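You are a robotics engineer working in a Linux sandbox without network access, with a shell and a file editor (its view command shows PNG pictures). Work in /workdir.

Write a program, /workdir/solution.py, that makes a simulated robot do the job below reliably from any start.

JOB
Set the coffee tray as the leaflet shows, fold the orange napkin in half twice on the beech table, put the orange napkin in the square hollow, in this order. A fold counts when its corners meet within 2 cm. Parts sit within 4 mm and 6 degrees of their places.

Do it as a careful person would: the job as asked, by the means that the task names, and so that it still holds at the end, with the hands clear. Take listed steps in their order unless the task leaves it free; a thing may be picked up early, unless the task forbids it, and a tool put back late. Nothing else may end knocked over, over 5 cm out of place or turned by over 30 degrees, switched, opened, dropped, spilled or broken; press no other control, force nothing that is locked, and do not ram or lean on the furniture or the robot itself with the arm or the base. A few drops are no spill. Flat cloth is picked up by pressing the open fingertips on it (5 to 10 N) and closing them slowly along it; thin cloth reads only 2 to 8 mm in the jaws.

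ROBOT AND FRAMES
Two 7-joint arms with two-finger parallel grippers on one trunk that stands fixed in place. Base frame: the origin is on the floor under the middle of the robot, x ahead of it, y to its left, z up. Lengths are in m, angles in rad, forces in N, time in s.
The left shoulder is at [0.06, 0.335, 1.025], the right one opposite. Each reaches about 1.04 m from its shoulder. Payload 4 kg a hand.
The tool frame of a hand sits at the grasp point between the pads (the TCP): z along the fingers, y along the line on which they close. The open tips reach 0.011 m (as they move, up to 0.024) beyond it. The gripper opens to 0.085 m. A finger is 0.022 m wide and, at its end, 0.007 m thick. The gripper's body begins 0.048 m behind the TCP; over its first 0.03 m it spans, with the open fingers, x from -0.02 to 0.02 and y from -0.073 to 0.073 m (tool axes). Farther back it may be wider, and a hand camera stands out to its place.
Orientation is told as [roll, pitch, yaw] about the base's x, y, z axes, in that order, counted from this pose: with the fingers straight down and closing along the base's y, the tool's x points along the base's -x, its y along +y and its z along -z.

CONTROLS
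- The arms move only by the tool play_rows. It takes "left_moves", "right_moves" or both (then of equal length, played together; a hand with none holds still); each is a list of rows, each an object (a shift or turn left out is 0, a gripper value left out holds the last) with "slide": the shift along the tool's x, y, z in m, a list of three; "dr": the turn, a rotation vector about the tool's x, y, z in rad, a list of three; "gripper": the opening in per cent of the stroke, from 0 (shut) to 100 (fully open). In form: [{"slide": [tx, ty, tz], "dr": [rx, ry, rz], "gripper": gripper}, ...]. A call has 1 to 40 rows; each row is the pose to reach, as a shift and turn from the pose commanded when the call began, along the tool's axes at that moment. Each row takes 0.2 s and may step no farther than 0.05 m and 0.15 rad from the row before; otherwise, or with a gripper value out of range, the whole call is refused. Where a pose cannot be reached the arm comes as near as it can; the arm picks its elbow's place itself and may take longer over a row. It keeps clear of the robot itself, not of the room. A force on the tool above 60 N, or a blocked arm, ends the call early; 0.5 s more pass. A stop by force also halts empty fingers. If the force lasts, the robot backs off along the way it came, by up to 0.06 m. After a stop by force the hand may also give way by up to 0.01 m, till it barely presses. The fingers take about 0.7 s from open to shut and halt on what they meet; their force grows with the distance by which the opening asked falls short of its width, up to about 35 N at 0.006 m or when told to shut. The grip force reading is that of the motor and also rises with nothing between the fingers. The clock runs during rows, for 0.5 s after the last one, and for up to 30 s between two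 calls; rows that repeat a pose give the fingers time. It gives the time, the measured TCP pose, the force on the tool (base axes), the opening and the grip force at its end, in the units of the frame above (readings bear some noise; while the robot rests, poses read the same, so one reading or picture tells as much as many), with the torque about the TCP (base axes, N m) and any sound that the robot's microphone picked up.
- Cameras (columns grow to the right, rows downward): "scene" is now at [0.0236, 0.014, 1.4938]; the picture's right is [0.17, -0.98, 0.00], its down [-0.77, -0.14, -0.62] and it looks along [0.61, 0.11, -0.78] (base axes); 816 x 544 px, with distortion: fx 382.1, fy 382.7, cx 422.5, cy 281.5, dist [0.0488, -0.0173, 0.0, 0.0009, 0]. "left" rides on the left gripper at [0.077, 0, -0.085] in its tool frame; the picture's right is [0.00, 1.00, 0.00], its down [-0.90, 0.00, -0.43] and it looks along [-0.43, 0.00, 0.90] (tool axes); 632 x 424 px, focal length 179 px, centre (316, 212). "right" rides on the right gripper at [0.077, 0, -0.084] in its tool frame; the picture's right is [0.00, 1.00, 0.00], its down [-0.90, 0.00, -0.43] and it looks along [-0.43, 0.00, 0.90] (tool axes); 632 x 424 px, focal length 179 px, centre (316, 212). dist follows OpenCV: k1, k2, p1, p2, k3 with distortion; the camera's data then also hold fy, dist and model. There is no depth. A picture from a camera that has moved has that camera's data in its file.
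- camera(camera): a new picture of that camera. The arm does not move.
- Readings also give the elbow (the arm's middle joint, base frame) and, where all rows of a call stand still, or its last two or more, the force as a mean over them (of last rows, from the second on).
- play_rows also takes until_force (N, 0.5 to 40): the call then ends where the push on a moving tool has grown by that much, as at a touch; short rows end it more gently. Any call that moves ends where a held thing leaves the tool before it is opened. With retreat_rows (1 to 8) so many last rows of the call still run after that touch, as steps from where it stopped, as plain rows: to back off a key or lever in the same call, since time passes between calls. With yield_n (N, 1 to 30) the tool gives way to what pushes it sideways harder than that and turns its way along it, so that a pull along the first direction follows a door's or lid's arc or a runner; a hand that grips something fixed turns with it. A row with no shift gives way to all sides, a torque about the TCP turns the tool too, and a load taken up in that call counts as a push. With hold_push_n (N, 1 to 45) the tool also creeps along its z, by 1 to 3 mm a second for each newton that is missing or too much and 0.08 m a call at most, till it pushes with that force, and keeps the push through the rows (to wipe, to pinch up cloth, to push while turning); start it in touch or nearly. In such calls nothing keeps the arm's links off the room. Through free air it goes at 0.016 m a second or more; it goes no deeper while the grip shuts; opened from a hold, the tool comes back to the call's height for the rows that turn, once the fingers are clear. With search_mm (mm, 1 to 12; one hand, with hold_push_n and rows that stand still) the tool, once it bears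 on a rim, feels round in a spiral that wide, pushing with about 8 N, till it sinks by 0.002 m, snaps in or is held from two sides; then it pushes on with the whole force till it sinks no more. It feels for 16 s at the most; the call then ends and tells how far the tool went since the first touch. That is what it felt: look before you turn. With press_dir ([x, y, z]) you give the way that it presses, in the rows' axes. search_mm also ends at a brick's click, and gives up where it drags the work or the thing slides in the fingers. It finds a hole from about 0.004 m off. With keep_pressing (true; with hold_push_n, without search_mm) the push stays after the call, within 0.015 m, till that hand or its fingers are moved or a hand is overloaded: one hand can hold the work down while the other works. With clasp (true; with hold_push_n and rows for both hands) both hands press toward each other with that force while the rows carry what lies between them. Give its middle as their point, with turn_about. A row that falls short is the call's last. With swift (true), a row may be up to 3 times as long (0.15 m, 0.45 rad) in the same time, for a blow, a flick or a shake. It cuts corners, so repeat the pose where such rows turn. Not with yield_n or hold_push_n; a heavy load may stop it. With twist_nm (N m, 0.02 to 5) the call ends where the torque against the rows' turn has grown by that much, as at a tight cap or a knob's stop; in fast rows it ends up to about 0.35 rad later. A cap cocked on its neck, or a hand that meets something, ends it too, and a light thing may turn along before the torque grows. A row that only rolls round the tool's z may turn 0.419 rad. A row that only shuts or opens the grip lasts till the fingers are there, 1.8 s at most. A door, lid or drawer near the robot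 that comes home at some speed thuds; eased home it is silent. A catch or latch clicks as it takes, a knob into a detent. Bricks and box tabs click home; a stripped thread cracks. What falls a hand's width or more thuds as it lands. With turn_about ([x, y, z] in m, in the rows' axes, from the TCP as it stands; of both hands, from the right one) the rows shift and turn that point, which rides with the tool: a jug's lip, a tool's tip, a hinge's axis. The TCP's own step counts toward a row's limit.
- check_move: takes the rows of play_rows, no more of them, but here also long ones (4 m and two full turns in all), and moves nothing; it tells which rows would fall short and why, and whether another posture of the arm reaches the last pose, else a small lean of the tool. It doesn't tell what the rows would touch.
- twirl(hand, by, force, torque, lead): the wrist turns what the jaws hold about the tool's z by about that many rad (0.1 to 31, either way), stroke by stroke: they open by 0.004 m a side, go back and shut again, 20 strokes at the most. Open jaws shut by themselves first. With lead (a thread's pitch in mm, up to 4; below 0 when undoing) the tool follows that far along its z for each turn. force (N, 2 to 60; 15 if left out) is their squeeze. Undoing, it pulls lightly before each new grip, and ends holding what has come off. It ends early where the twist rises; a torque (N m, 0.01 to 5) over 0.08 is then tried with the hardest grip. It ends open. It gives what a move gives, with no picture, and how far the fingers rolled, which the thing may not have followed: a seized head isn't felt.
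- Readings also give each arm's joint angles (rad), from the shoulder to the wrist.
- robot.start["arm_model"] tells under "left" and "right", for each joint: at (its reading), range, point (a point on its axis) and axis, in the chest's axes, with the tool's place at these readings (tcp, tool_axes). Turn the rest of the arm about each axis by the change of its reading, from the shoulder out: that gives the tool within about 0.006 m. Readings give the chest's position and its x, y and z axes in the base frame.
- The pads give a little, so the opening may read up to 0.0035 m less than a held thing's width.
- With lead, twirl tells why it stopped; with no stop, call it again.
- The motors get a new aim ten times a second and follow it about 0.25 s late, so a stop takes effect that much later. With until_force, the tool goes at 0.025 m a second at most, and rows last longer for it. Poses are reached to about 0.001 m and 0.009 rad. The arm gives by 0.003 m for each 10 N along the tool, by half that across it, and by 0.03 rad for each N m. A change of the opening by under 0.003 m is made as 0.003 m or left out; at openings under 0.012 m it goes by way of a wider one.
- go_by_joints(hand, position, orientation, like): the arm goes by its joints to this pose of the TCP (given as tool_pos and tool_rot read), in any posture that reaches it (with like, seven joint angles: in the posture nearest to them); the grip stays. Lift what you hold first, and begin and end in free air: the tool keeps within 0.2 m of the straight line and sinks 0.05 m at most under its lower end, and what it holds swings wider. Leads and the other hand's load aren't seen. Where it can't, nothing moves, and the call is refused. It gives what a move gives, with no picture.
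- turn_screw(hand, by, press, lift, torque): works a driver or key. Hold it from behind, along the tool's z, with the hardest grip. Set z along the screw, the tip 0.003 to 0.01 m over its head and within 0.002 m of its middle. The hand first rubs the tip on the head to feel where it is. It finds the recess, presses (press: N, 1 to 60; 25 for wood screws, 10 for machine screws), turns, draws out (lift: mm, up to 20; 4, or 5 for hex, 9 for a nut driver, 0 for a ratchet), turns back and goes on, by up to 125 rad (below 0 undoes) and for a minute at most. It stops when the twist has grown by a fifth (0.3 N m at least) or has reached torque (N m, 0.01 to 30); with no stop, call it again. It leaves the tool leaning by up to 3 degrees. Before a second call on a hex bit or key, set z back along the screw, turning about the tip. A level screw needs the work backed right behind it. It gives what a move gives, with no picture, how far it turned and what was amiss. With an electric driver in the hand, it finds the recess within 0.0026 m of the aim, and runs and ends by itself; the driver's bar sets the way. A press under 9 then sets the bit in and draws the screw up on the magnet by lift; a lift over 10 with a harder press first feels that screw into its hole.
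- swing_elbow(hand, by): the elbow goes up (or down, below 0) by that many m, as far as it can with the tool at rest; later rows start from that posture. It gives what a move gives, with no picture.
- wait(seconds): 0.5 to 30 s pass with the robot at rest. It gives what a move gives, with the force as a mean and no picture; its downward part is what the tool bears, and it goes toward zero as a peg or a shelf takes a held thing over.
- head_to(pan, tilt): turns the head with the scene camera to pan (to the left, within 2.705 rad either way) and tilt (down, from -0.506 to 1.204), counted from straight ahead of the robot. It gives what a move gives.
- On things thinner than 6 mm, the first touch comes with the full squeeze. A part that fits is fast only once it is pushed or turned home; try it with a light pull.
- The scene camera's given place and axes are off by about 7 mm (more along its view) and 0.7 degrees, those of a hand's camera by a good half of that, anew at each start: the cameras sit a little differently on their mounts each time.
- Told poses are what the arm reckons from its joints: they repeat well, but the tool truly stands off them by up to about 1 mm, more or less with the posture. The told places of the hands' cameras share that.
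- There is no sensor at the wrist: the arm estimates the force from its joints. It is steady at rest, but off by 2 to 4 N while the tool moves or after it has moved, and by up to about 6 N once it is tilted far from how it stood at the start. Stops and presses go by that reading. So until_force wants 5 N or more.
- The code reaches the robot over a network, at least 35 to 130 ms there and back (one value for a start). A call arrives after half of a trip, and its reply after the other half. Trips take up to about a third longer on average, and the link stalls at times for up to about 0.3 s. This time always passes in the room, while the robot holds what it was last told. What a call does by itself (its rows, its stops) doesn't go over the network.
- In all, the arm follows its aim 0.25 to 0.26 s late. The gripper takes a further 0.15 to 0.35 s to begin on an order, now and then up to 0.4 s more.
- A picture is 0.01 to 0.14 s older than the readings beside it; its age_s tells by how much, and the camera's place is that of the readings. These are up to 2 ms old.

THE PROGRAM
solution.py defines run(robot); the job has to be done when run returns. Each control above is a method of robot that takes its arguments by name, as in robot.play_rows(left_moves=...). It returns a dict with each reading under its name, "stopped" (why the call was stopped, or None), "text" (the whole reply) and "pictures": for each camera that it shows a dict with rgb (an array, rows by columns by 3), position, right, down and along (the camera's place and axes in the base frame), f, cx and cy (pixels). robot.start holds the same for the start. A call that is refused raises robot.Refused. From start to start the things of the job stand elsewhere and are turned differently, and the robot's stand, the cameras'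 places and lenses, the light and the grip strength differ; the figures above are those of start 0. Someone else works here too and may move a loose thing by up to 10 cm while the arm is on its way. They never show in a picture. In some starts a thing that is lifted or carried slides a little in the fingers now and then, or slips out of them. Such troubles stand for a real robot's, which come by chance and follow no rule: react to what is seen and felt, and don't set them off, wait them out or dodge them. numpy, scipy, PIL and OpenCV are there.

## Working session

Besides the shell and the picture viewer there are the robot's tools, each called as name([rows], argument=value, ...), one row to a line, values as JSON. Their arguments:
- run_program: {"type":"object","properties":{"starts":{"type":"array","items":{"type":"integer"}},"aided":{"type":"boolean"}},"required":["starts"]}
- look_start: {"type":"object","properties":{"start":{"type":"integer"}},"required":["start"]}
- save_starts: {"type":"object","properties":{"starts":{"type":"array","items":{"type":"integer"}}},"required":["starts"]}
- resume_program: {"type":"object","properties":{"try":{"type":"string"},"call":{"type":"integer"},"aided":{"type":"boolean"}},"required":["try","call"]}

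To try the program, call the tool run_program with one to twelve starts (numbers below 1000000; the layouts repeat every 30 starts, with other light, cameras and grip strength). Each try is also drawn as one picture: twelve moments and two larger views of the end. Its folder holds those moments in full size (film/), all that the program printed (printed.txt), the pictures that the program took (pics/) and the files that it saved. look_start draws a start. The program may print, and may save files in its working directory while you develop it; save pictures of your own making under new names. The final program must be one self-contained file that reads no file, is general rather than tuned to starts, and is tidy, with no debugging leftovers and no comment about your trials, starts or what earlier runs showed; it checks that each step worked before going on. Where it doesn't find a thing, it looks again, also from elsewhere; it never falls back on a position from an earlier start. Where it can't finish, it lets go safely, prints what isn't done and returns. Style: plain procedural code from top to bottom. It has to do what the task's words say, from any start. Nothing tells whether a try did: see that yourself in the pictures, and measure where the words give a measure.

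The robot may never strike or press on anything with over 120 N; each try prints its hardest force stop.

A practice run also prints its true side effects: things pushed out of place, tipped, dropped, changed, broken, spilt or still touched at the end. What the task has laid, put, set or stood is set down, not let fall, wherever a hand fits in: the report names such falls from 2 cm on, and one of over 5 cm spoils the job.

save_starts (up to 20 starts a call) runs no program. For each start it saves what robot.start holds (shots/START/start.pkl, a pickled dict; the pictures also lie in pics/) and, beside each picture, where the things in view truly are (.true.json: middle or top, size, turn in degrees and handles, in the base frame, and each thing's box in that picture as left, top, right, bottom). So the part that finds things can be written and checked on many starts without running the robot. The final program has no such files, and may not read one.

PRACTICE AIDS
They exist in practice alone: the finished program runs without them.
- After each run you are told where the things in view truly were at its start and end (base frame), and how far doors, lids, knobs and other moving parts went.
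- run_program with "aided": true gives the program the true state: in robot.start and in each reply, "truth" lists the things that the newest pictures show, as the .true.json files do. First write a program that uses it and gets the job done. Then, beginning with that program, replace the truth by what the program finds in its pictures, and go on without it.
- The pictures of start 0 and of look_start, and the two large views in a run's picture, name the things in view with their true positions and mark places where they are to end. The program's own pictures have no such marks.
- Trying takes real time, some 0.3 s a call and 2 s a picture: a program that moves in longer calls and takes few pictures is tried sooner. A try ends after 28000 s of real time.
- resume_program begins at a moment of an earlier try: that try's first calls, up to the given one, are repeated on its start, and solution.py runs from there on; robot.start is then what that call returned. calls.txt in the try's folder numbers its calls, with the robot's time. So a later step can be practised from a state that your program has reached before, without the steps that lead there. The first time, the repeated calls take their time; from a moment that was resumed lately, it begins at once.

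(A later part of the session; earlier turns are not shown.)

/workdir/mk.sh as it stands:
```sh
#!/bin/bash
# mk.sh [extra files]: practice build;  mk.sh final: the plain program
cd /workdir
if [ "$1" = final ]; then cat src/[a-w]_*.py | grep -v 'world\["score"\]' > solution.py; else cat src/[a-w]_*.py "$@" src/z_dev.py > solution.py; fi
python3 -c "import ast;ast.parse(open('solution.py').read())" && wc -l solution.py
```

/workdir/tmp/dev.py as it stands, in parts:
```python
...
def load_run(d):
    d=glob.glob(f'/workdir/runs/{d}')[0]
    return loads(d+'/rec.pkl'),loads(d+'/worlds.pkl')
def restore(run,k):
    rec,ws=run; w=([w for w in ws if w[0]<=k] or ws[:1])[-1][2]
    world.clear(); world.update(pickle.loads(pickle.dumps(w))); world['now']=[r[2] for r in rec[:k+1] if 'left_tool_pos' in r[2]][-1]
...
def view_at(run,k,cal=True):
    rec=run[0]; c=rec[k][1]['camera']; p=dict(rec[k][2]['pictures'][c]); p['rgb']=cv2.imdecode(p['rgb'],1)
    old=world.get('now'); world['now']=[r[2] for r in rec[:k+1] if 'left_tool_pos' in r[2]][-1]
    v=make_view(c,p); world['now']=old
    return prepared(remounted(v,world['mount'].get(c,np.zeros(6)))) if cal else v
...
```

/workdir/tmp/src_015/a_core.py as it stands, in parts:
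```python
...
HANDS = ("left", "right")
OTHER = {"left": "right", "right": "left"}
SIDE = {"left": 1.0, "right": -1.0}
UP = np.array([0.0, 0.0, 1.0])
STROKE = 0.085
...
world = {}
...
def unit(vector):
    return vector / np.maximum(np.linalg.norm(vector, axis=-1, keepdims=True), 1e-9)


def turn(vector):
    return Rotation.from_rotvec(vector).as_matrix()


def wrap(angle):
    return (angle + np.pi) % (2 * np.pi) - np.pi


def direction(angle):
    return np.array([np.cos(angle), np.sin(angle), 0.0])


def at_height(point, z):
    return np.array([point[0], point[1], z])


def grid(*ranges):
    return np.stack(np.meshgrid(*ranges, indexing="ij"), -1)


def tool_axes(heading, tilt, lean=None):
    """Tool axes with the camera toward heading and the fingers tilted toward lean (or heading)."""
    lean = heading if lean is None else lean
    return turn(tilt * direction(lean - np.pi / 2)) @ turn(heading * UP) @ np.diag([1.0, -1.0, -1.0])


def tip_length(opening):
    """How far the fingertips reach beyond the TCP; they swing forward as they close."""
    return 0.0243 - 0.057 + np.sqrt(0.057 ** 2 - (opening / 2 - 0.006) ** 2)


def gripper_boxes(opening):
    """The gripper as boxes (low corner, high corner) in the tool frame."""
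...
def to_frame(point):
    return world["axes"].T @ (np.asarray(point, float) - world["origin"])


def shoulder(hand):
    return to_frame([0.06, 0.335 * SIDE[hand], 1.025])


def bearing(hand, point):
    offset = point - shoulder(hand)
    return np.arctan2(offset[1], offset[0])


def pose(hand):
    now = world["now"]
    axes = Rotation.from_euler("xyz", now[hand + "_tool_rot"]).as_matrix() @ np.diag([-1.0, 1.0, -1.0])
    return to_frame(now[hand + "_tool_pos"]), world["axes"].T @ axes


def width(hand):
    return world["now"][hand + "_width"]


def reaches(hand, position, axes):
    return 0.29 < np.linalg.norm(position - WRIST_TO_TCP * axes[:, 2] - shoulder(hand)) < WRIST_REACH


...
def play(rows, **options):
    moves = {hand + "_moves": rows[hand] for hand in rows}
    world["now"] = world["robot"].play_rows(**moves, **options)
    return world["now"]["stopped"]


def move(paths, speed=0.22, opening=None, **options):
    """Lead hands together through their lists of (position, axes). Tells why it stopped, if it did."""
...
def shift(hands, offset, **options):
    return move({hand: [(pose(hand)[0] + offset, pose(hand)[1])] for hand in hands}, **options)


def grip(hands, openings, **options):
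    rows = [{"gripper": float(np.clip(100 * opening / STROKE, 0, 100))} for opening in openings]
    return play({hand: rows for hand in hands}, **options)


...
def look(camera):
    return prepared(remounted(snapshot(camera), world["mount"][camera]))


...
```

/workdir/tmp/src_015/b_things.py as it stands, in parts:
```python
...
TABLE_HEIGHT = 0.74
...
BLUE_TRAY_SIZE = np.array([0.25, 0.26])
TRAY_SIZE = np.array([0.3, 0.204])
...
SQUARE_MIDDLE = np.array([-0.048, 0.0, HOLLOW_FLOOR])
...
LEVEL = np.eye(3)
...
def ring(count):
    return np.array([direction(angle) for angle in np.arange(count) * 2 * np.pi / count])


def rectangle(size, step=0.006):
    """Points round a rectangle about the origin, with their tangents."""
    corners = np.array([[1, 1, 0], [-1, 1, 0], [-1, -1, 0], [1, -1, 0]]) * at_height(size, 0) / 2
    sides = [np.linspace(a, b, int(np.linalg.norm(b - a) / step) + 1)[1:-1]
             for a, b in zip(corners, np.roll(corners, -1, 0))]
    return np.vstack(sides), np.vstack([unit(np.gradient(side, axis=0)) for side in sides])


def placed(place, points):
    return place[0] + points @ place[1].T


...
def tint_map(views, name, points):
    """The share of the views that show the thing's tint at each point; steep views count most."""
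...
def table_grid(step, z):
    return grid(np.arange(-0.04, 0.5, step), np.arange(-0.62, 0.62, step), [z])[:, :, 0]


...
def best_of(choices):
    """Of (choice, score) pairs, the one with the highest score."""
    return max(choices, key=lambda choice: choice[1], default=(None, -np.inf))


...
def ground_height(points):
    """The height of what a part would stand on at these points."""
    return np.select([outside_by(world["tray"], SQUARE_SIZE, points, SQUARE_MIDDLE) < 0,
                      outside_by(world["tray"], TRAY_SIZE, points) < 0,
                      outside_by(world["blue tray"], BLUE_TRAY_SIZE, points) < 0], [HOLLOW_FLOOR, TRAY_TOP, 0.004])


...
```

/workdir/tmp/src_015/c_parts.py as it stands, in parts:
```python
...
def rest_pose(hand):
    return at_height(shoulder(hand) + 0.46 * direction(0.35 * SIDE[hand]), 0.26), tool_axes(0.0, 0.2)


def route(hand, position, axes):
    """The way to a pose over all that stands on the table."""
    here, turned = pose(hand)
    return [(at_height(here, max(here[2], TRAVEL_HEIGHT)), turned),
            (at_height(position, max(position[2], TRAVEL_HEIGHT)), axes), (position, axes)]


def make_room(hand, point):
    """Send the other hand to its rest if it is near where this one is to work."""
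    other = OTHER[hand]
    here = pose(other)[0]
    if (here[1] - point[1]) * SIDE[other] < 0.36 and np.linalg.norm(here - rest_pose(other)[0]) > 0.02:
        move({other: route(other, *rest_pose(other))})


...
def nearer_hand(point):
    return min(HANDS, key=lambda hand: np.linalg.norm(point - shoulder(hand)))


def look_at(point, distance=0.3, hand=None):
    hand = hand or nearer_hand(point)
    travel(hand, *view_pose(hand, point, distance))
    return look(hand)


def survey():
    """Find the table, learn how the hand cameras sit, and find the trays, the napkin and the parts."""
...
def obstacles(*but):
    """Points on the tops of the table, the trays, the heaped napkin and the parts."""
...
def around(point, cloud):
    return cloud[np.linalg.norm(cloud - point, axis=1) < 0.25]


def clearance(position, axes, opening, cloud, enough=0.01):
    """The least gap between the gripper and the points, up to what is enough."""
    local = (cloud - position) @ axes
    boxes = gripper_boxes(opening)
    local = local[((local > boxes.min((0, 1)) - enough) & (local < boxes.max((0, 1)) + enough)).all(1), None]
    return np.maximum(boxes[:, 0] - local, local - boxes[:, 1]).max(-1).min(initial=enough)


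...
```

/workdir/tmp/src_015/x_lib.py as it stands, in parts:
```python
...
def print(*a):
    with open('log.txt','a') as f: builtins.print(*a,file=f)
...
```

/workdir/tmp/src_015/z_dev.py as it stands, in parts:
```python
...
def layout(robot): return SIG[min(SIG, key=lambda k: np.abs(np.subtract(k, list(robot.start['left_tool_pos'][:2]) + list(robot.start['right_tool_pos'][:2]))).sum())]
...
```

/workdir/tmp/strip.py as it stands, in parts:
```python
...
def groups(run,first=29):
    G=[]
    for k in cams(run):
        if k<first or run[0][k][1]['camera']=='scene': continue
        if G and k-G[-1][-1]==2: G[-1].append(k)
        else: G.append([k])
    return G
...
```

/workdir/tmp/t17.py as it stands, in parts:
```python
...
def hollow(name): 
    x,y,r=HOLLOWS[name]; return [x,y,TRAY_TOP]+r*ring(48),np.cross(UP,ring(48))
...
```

```bash
cd /workdir && cp src/d_napkin.py tmp/d_016.py && cat > src/d_napkin.py <<'E'


# ---------------------------------------------------------------- handling cloth

NAPKIN_SIDE = 0.29
PINCH_OPENING = 0.04
AHEAD, LEFTWARD = LEVEL[:2]
INWARD = {"left": -np.pi / 2, "right": np.pi / 2}


def heading_of(vector):
    return np.arctan2(vector[1], vector[0])


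def in_lane(x, y, z):
    """A point with its y counted from the middle of the free lane between the trays."""
    left = placed(world["blue tray"], rectangle(BLUE_TRAY_SIZE)[0])[:, 1].min()
    right = placed(world["tray"], rectangle(TRAY_SIZE)[0])[:, 1].max()
    return np.array([x, y + (left + right) / 2 + 0.01, z])


def fingertips(hand):
    position, axes = pose(hand)
    return position + tip_length(0.0) * axes[:, 2]


def holding():
    return [hand for hand in HANDS if 0.001 < width(hand) < 0.015]


def tip_pose(hand, tip, axes):
    """The pose that has the shut fingertips at this point, leaning as much more as the reach needs."""
    hinge = direction(bearing(hand, tip) - np.pi / 2)
    for angle in sorted(np.arange(-20, 45) * 0.03, key=abs):
        leaned = turn(angle * hinge) @ axes
        position = tip - tip_length(0.0) * leaned[:, 2] + 0.011 * abs(leaned[2, 0]) * UP
        if reaches(hand, position, leaned):
            break
    cloud = around(position, obstacles())
    while clearance(position, leaned, PINCH_OPENING, cloud[cloud[:, 2] > 0.02], 0.02) < 0.015:
        position = position + 0.005 * UP
    return position, leaned


def lead(ways, axes, speed):
    """Lead the fingertips through their lists of points. Tells whether they all still hold cloth."""
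    move({hand: [tip_pose(hand, tip, axes[hand]) for tip in ways[hand]] for hand in ways}, speed)
    return all(hand in holding() for hand in ways)


def tilt_for(span):
    """How far the hands lean apart so that their cameras have room when their tips are this far apart."""
    return np.interp(span, [0.08, 0.22], [0.7, 0.3])


def pinch_pose(hand, spot, heading, tilt, others):
    """A pose with both fingertips level on the spot, as near to this heading and tilt as reach and room allow."""
    cloud, choices = around(spot, obstacles()), []
    cloud = cloud[cloud[:, 2] > spot[2] + 0.001]
    body = np.vstack([grid(*np.linspace(*box, 4).T).reshape(-1, 3) for box in gripper_boxes(PINCH_OPENING)])
    bodies = np.vstack([np.zeros((0, 3))] + [placed(other, body) for other in others])
    for twist, lean in itertools.product(np.arange(-1.8, 1.9, 0.1), np.arange(0.0, 0.75, 0.1)):
        axes = tool_axes(heading + twist, lean)
        position = spot - tip_length(0.0) * axes[:, 2] + (0.003 + 0.011 * abs(axes[2, 0])) * UP
        if (reaches(hand, position, axes) and reaches(hand, position + 0.07 * UP, axes)
                and clearance(position, axes, PINCH_OPENING, bodies, 0.03) > 0.025):
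            room = clearance(position, axes, PINCH_OPENING, cloud, 0.008)
            if room > 0.002:
                choices.append(((position, axes), 300 * room - abs(twist) - 8 * (lean - tilt) ** 2))
    return best_of(choices)[0]


def plan_pinch(spots, headings, tilt=0.3):
    """Poses for pinching at these spots at once, or None."""
    poses = {}
    for hand in sorted(spots, key=lambda hand: -np.linalg.norm(spots[hand] - shoulder(hand))):
        spot = at_height(spots[hand], ground_height(spots[hand]))
        poses[hand] = pinch_pose(hand, spot, headings[hand], tilt, list(poses.values()))
        if poses[hand] is None:
            return None
    return poses


def pinch(poses, opening=PINCH_OPENING, creep=0.0):
    """Press the open fingertips on the cloth, shut them slowly and lift a little. Tells whether all hold cloth."""
    if not poses:
        return False
    hands = list(poses)
    if len(hands) == 1:
        make_room(hands[0], in_lane(0.2, -0.1 * SIDE[hands[0]], 0.0))
    move({hand: [(pose(hand)[0], axes), (position + 0.07 * UP, axes)] for hand, (position, axes) in poses.items()},
         opening=opening)
    for wider in (0.0, 0.004, 0.008):
        move({hand: [poses[hand]] for hand in hands}, 0.12)
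        play({hand: [{"gripper": 100 * share * (opening + wider) / STROKE, "slide": [0, creep * (1 - share) * opening / 2, 0]}
                     for share in ((1, 1, 1, 0.8, 0.6, 0.4, 0.2, 0) if not creep else (1, 1, *np.linspace(1, 0, 13)))] for hand in hands}, hold_push_n=7)
        move({hand: [(pose(hand)[0] + z * UP, pose(hand)[1]) for z in (0.002, 0.003, 0.003, 0.004, 0.018)]
              for hand in hands}, 0.05, opening=0.0)
        hands = [hand for hand in hands if not 0.001 < width(hand) < 0.007]
        if not hands:
            return True
        grip(hands, [opening + wider + 0.004])
    release(poses)
    return False


def release(hands, sweep=np.zeros(3)):
    """Let go, brush the pinched ridge over if asked to, and rise."""
    grip(hands, [PINCH_OPENING / 2, PINCH_OPENING])
    move({hand: [(pose(hand)[0] + sweep + z * UP, pose(hand)[1]) for z in (0.0, 0.06)] for hand in hands},
         0.1, opening=PINCH_OPENING)


def stance():
    """For the hands that hold cloth: their axes when they stand side by side, and how far apart they are."""
    hands = holding()
    if len(hands) < 2:
        return {hand: tool_axes(0.7 * INWARD[hand], 0.3) for hand in hands}, 0.06
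    across = fingertips("left") - fingertips("right")
    span, axes = np.linalg.norm(across), {}
    for hand in hands:
        skew = wrap(heading_of(pose(hand)[1][:, 0]) + np.pi / 2 - heading_of(across) - INWARD[hand])
        axes[hand] = tool_axes(INWARD[hand] + np.clip(skew, -1.0, 1.0), tilt_for(span), INWARD[hand])
    return axes, span


def abreast(axes, span, *stations):
    """Lead the hands side by side through these places (x, z) of the lane."""
    return lead({hand: [in_lane(x, span / 2 * SIDE[hand], z) for x, z in stations] for hand in axes}, axes, 0.17)


def stretch(span):
    """Move the hands apart till the cloth between them is taut. Gives the span at which it is just slack."""
    more = max(0.275 - span, 0.002) / 2
    move({hand: [(pose(hand)[0] + more * SIDE[hand] * LEFTWARD, pose(hand)[1])] for hand in HANDS},
         0.02, until_force=6)
    grip(HANDS, [0.0])
    return max(span, np.linalg.norm(fingertips("left") - fingertips("right")) - 0.012)


def draw_out(taut=False):
    """Let the napkin hang from the hands, draw it over the table's edge till it all lies on top, and lay it down."""
    axes, span = stance()
    if len(axes) == 1:
        free = OTHER[holding()[0]]
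        move({free: route(free, *rest_pose(free))}, opening=PINCH_OPENING)
    if not axes:
        return release(HANDS)
    shift(axes, 0.08 * UP)
    held = abreast(axes, span, (0.1, 0.2), (0.05, 0.32))
    if held and len(axes) == 2 and not taut:
        span = stretch(span)
        axes = {hand: turn((tilt_for(span) - np.arccos(-axes[hand][2, 2])) * -SIDE[hand] * AHEAD) @ axes[hand] for hand in HANDS}
    top, x = np.hypot(NAPKIN_SIDE, NAPKIN_SIDE - span) + 0.02, 0.2
    held = len(holding()) == len(axes) and abreast(axes, span, (0.04, top), (-0.07, top), (-0.07, 0.12))
    while held and x < 0.45:
        held = abreast(axes, span, (min(x, 0.31), 0.12 + max(x - 0.31, 0.0)))
        front = napkin_outline([look(holding()[0])])[:, 0].min() if held else 0.0
        if front > 0.025:
            break
        x += 0.06 if front < 0.005 else 0.04 - front
    if not held:
        return draw_out()
    abreast(axes, span, (min(x + 0.06, 0.33), 0.012))
    release(axes)


# ---------------------------------------------------------------- seeing cloth

def napkin_outline(views, z=0.003):
    """The outline of the largest orange patch, as it would lie at this height."""
    points = table_grid(0.0015, z)
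    mask = (tint_map(views, "napkin", points) > 0.5).astype(np.uint8)
    mask = cv2.morphologyEx(mask, cv2.MORPH_OPEN, np.ones((3, 3)))
    mask = cv2.morphologyEx(mask, cv2.MORPH_CLOSE, cv2.getStructuringElement(cv2.MORPH_ELLIPSE, (11, 11)))
    contours = cv2.findContours(mask, cv2.RETR_EXTERNAL, cv2.CHAIN_APPROX_NONE)[0]
    columns, rows = max(contours, key=cv2.contourArea, default=np.zeros((1, 1, 2), int))[:, 0].T
    return points[rows, columns] * [1, 1, 0]


def see_napkin(z=0.003):
    """Raise both hands to where their cameras see the whole lane, and give the napkin's outline."""
    poses = {hand: tip_pose(hand, in_lane(0.15, 0.19 * SIDE[hand], 0.19), tool_axes(INWARD[hand], 0.35))
             for hand in HANDS}
    for _ in range(3):
        if not move({hand: route(hand, *poses[hand]) for hand in HANDS}, opening=PINCH_OPENING):
            break
    return napkin_outline([look(hand) for hand in HANDS], z)


def area_share(outline):
    return cv2.contourArea(outline[:, :2].astype(np.float32)) / NAPKIN_SIDE ** 2


def just_inside(outline, point):
    """A spot on the cloth beside this point of its outline, clear of the table's edge."""
    contour = outline[:, :2].astype(np.float32)
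    ways = [way for way in ring(36) if cv2.pointPolygonTest(contour, (point + 0.025 * way)[:2], False) > 0]
    return np.maximum(point + 0.024 * unit(sum(ways, np.zeros(3))), [0.04, -1.0, 0.0])


def corners_of(outline):
    """The corners of an oblong outline (near right, far right, far left, near left), and how blunt each is."""
    angle = np.radians((cv2.minAreaRect(outline[:, :2].astype(np.float32))[2] + 45) % 90 - 45)
    corners = []
    for quarter in (-2, -1, 0, 1):
        sides = np.array([direction(angle + (quarter + step) * np.pi / 2) for step in (0, 1)])
        tip = outline[(outline @ sides.sum(0)).argmax()]
        corners.append((outline[np.linalg.norm(outline - tip, axis=1) < 0.03] @ sides.T).max(0) @ sides)
    return np.array(corners), cKDTree(outline).query(corners)[0]


def near_corners(outline):
    """The two corners toward the robot, if the napkin lies open with a whole edge between them."""
    (right, _, _, left), blunt = corners_of(outline)
    world["score"] = np.linalg.norm(left - right), blunt, area_share(outline)
    if abs(np.linalg.norm(left - right) - NAPKIN_SIDE) < 0.016 and blunt[[0, 3]].max() < 0.012 and area_share(outline) > 0.6:
        return {"left": left, "right": right}


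def likely_edges(outline):
    """Pairs of points that may lie on one edge of the napkin, the likeliest first: tips with a straight run between."""
    points = outline[::4]
    arms = [unit(np.roll(points, step, 0) - points) for step in (-4, 4)]
    angle = np.arctan2(np.cross(*arms)[:, 2], (arms[0] * arms[1]).sum(1)) % (2 * np.pi)
    bunched = np.clip(points[:, 0] - points[:, 0].max() + 0.07, 0.0, None)
    worth = 0.1 * np.clip(np.pi - angle, -0.5, 1.5) - 0.5 * points[:, 0] - 1.5 * bunched
    choices = []
    for first, count in itertools.product(range(len(points)), range(12, len(points) // 2)):
        run = np.arange(first, first + count) % len(points)
        ends = points[run[[0, -1]]]
        chord = np.linalg.norm(ends[1] - ends[0])
        if 0.1 < chord < NAPKIN_SIDE + 0.02:
            bend = np.abs(np.cross(points[run] - ends[0], unit(ends[1] - ends[0]))).max()
            choices.append((ends, 0.6 * chord + worth[run[[0, -1]]].sum() - 2.5 * bend))
    edges = []
    while choices and len(edges) < 3:
        edges.append(best_of(choices)[0])
        choices = [choice for choice in choices if np.abs(choice[0] - edges[-1]).max() > 0.03]
    return edges


# ---------------------------------------------------------------- opening and folding the napkin

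def lift_by_tip(outline):
    """Hang the napkin from the tip that points at the robot, and lay it down again."""
    spot = just_inside(outline, outline[outline[:, 0].argmin()])
    hand = nearer_hand(spot)
    if pinch(plan_pinch({hand: spot}, {hand: 0.5 * INWARD[hand]})):
        draw_out()


def lift_by_edge(outline):
    """Hang the napkin from what looks like an edge, and lay it down more open than it was.

    An oblong that is too narrow has a strip turned in along a side; hung by a side, it lets that strip fall.
    """
    corners, edges = corners_of(outline)[0], likely_edges(outline)
    box = np.prod(cv2.minAreaRect(outline[:, :2].astype(np.float32))[1]) / NAPKIN_SIDE ** 2
    if area_share(outline) > max(0.84 * box, 0.38):
        edges = [corners[2:], corners[:2]] + edges
    for edge in edges:
        spots = sorted((just_inside(outline, end) for end in edge), key=lambda spot: -spot[1] - 0.2 * spot[0] * np.sign(edge[:, 1].mean()))
        across = spots[0] - spots[1]
        skew = np.clip(heading_of(across) - np.pi / 2, -0.6, 0.6)
        poses = plan_pinch(dict(zip(HANDS, spots)), {hand: INWARD[hand] + skew for hand in HANDS}, tilt_for(max(across[1], abs(across[0]) - 0.08)))
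        if poses:
            return pinch(poses) and draw_out()
    lift_by_tip(outline)


def pinch_sides(corners, depth, inset, toe=0.0, opening=PINCH_OPENING):
    """Pinch both sides of the open napkin so far from its near edge."""
    across = unit(corners["left"] - corners["right"])
    spots = {hand: corners[hand] + depth * np.cross(across, UP) - inset * SIDE[hand] * across for hand in HANDS}
    return pinch(plan_pinch(spots, {hand: heading_of(-SIDE[hand] * across) + toe * SIDE[hand] for hand in HANDS}), opening)


def turn_over(corners):
    if pinch_sides(corners, *V["turn"]):
        draw_out(taut=True)
        return True


def fold_once(corners):
    """Lift the napkin by its middle line, so that its halves hang together, and lay them down."""
    if not pinch_sides(corners, NAPKIN_SIDE / 2 - 0.001, 0.02):
        return False
    held = abreast(*stance(), (0.17, 0.18), (-0.06, 0.18), (-0.06, 0.05), (0.14, 0.04), (0.18, 0.008))
    release(HANDS, 0.04 * AHEAD)
    return held


def fold_again(outline):
    """Lift the folded napkin by its middle once more, and lay it down toward the right."""
    corners, hand = corners_of(outline)[0], "right"
    middle, along = corners.mean(0), unit(corners[2:].mean(0) - corners[:2].mean(0))
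    if not pinch(plan_pinch({hand: middle + V["off"] * np.cross(along, UP)}, {hand: heading_of(along) - np.pi / 2})):
        return False
    way = [in_lane(0.14, y, z) for y, z in ((0.0, 0.16), (0.15, 0.16), (0.15, 0.145), (0.0, 0.1), (-0.08, 0.03))]
    lead({hand: way}, {hand: turn(V["lean"] * AHEAD) @ tool_axes(0.0, 0.3)}, 0.12)
    held = lead({hand: [in_lane(0.14, -0.115, V["z"])]}, {hand: turn(V["flat"] * AHEAD) @ tool_axes(0.0, 0.3)}, 0.05)
    world["ridge"] = pose(hand), width(hand)
    grip([hand], [0.015, 0.03])
    shift([hand], -0.07 * pose(hand)[1][:, 2], speed=0.1)
    return held


def put_napkin(outline):
    """Take the napkin by its folded right edge and draw it over the rim into the square hollow."""
    corners, hand = corners_of(outline)[0], "right"
    right, left = corners[:2].mean(0), corners[2:].mean(0)
    along = unit(right - left)
    (position, axes), thickness = world["ridge"]
    if not V["flat"]:
        make_room(hand, in_lane(0.2, 0.1, 0.0))
        move({hand: [(position - z * axes[:, 2], axes) for z in (0.07, 0.07, 0.0)]}, 0.12, opening=V["op3"])
        grip([hand], V["op3"] * np.linspace(0.8, 0.0, 5))
        log('RESULT regrasp', thickness, width(hand))
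        if width(hand) < 0.002:
            release([hand])
    if hand not in holding() and not pinch(plan_pinch({hand: right - 0.008 * along}, {hand: heading_of(along) + np.pi / 2}), 0.044, -1.0):
        return False
    way = placed(world["tray"], SQUARE_MIDDLE + [[0, 0.14, 0.03], [0, 0, 0.03], [0, -0.03, 0.02], [0, -0.04, 0.013]])
    held = lead({hand: way}, {hand: world["tray"][1] @ turn(0.55 * AHEAD) @ tool_axes(0.0, 0.3)}, 0.08)
    grip([hand], [0.012, 0.024])
    shift([hand], -0.07 * pose(hand)[1][:, 2], speed=0.1)
    return held
E
cat > src/x7.py <<'E'


TRACE = 'lift_by_tip lift_by_edge pinch stretch draw_out near_corners turn_over fold_once fold_again put_napkin'.split()
V = {}
def true_corners(): return np.array([to_frame(c) for c in TRUTH['orange napkin']['own_corners']]) * 1000
def result(tag, *extra):
    c = true_corners()[world.get('order', [0, 1, 2, 3])]
    log('RESULT', tag, c[0].round().astype(int).tolist(), *[(a - b).round().astype(int).tolist() for a, b in ((c[1], c[0]), (c[2], c[3]), (c[3], c[0]))], 'max %d' % max(np.linalg.norm(a - b) for a in c for b in c), 'top %d' % (1000 * TRUTH['orange napkin']['top_z'] - 740), *extra)
def late(): return time.time() - T0 > 2700
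def cycle():
    world.pop('order', None); clean = False; moves = ''
    for n in range(16):
        outline = see_napkin()
        corners = near_corners(outline)
        if corners and clean: break
        if n == 15 or late(): log('RESULT spread failed', moves); return
        clean = False
        if corners: clean = turn_over(corners); moves += 'T'
        elif area_share(outline) < 0.25 and not moves.endswith('1'): lift_by_tip(outline); moves += '1'
        else: lift_by_edge(outline); moves += '2'
    log('RESULT spread', moves)
    c = true_corners(); near = np.argsort(c[:, 0]); tr, tl = sorted(near[:2], key=lambda i: c[i, 1]); br, bl = sorted(near[2:], key=lambda i: c[i, 1])
    world['order'] = [bl, tl, tr, br]
    ok = fold_once(corners)
    if not ok: log('RESULT fold1 failed'); return
    outline = see_napkin(); result('fold1', V['turn'])
    ok = fold_again(outline)
    outline = see_napkin(0.006); result('fold2', ok, V['off'], V['lean'], V['flat'])
    if not ok: return
    ok = put_napkin(outline); outline = napkin_outline([look_at(placed(world['tray'], SQUARE_MIDDLE), 0.25)], 0.015); result('put', ok, V['op3'])
    return outline
def run(robot):
    world.clear()
    world.update(robot=robot, now=robot.start, axes=LEVEL, origin=TABLE_HEIGHT * UP, set={}, heap=np.zeros((0, 3)))
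    survey(); world['heap'] = np.zeros((0, 3)); k = layout(robot)
    for rep in range(6):
        V['turn'] = [(0.012, 0.024, 0.0, 0.04), (0.02, 0.02, 0.8, 0.036), (0.003, 0.022, 0.0, 0.036)][(k + rep) % 3]
        V['off'], V['lean'] = [(0.0, 0.0), (0.0, 0.5), (-0.015, 0.5), (-0.015, 0.0)][(k + rep) % 4]
        V['flat'], V['z'], V['op3'] = [(0.0, 0.008, 0.04), (0.0, 0.006, 0.055), (0.55, 0.013, 0.0)][(k // 3 + rep) % 3]
        outline = cycle()
        if late(): return
        if outline is not None and outline[:, 1].mean() < -0.15:
            c = corners_of(outline)[0]
            if not pinch(plan_pinch({'right': c[3] * 0.75 + c[1] * 0.25}, {'right': 0.0})): return
            draw_out()
E
./mk.sh src/x7.py && cat > tmp/fake.py <<'E'
# dry run of the cloth code on a stand-in robot that replays pictures of an earlier try
exec(open('/workdir/tmp/strip.py').read().split("if __name__")[0])
run=load_run(sys.argv[1]); G=groups(run)
V=dict(turn=(0.02,0.02,0.8,0.036),off=0,lean=.5,flat=0.0,z=.008,op3=.04)
def log(*a): print(*a)
class Fake:
    def play_rows(s,**kw):
        now=dict(world['now'])
        for h in HANDS:
            if h+'_moves' not in kw: continue
            rows=kw[h+'_moves']; assert 1<=len(rows)<=40; last=(np.zeros(3),np.eye(3))
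            for r in rows:
                cur=np.array(r.get('slide',[0,0,0.])),turn(r.get('dr',[0,0,0.])); assert np.linalg.norm(cur[0]-last[0])<=0.05 and Rotation.from_matrix(last[1].T@cur[1]).magnitude()<=0.15; last=cur
                if 'gripper' in r: assert 0<=r['gripper']<=100; now[h+'_width']=max(0.0025,r['gripper']*STROKE/100)
            A=Rotation.from_euler('xyz',now[h+'_tool_rot']).as_matrix()@np.diag([-1.,1,-1])
            now[h+'_tool_pos']=np.array(now[h+'_tool_pos'])+A@last[0]; now[h+'_tool_rot']=Rotation.from_matrix(A@last[1]@np.diag([-1.,1,-1])).as_euler('xyz')
        now['stopped']=None; world['now']=now
        if VERB: print('   ',*[f"{h[0]} {(fingertips(h)*1e3).round().astype(int)} h{heading_of(pose(h)[1][:,0]):.1f} z{pose(h)[1][:2,2].round(2)} {'' if reaches(h,*pose(h)) else 'FAR'}" for h in HANDS if h+'_moves' in kw])
        return now
def at(k):
    g=min(G,key=lambda g:abs(g[0]-k)); restore(run,max(g[-1],40)); W=[view_at(run,j) for j in g]; world['now']=run[0][g[-1]-1][2]; world['robot']=Fake(); world['heap']=np.zeros((0,3))
    globals()['look']=lambda h:W[0]
    return napkin_outline(W)
VERB=0
exec(sys.argv[2])
E
python3 tmp/fake.py 016_start10 "
lift_by_tip(at(31)); VERB=1; lift_by_edge(at(91))
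" && python3 tmp/fake.py 016_start9 "
t=time.time(); turn_over(near_corners(at(71))); fold_once(near_corners(at(71))); VERB=1; fold_again(at(82)); r=world['ridge']; o=at(94); world['ridge']=r; put_napkin(o); see_napkin(); print(time.time()-t)"
```

```text
1608 solution.py
    l [320  97  78] h-1.3 z[ 0.14 -0.46]  r [92 94 78] h1.0 z[0.27 0.4 ] 
    l [320  97   8] h-1.3 z[ 0.14 -0.46]  r [92 94  8] h1.0 z[0.27 0.4 ] 
    l [320  97   8] h-1.3 z[ 0.14 -0.46]  r [92 94  8] h1.0 z[0.27 0.4 ] 
    l [320  97  26] h-1.3 z[ 0.14 -0.46]  r [92 94 26] h1.0 z[0.27 0.4 ] 
    l [320  97 106] h-1.3 z[ 0.14 -0.46]  r [ 92  94 106] h1.0 z[0.27 0.4 ] 
    l [ 50 117 322] h-0.6 z[-0.  -0.3]  r [  50 -110  322] h2.6 z[0.  0.3] 
    l [ 50 141 322] h-0.6 z[-0.  -0.3]  r [  50 -134  322] h2.6 z[0.  0.3] 
    l [ 50 141 322] h-0.6 z[-0.  -0.3]  r [  50 -134  322] h2.6 z[0.  0.3] 
    l [-70 135 122] h-0.6 z[ 0.  -0.3]  r [ -70 -128  122] h2.6 z[-0.   0.3] 
    l [200 135 122] h-0.6 z[-0.  -0.3]  r [ 200 -128  122] h2.6 z[0.02 0.31] 
    l [260 135  14] h-0.6 z[ 0.  -0.3]  r [ 260 -128   13] h2.6 z[0.12 0.37] 
    l [260 135  14] h-0.6 z[ 0.  -0.3]  r [ 260 -128   13] h2.6 z[0.12 0.37] 
    l [260 135  74] h-0.6 z[ 0.  -0.3]  r [ 260 -128   73] h2.6 z[0.12 0.37] FAR
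    l [ 17 361 236] h-0.0 z[ 0.2 -0. ] 
    r [125   3  76] h-0.0 z[ 0.3 -0. ] 
    r [125   3   6] h-0.0 z[ 0.3 -0. ] 
    r [125   3   6] h-0.0 z[ 0.3 -0. ] 
    r [125   3  24] h-0.0 z[ 0.3 -0. ] 
    r [140 -76  33] h-0.1 z[0.3  0.46] 
    r [ 140 -111   11] h0.0 z[0.3 0. ] 
    r [ 140 -111   11] h0.0 z[0.3 0. ] 
    r [ 119 -111   78] h0.0 z[ 0.3 -0. ] 
    l [ 17 361 236] h-0.0 z[ 0.2 -0. ] 
    r [ 140 -111   11] h0.0 z[0.3 0. ] 
    r [ 140 -111   11] h0.0 z[0.3 0. ] 
RESULT regrasp 0.0025 0.0025
    r [ 153 -340   24] h-0.2 z[0.29 0.5 ] 
    r [ 153 -340   24] h-0.2 z[0.29 0.5 ] 
    r [ 132 -375   81] h-0.2 z[0.29 0.5 ] 
    l [150 194 194] h-1.6 z[ 0.   -0.34]  r [ 150 -186  194] h1.6 z[-0.    0.34] 
0.8750059604644775
```

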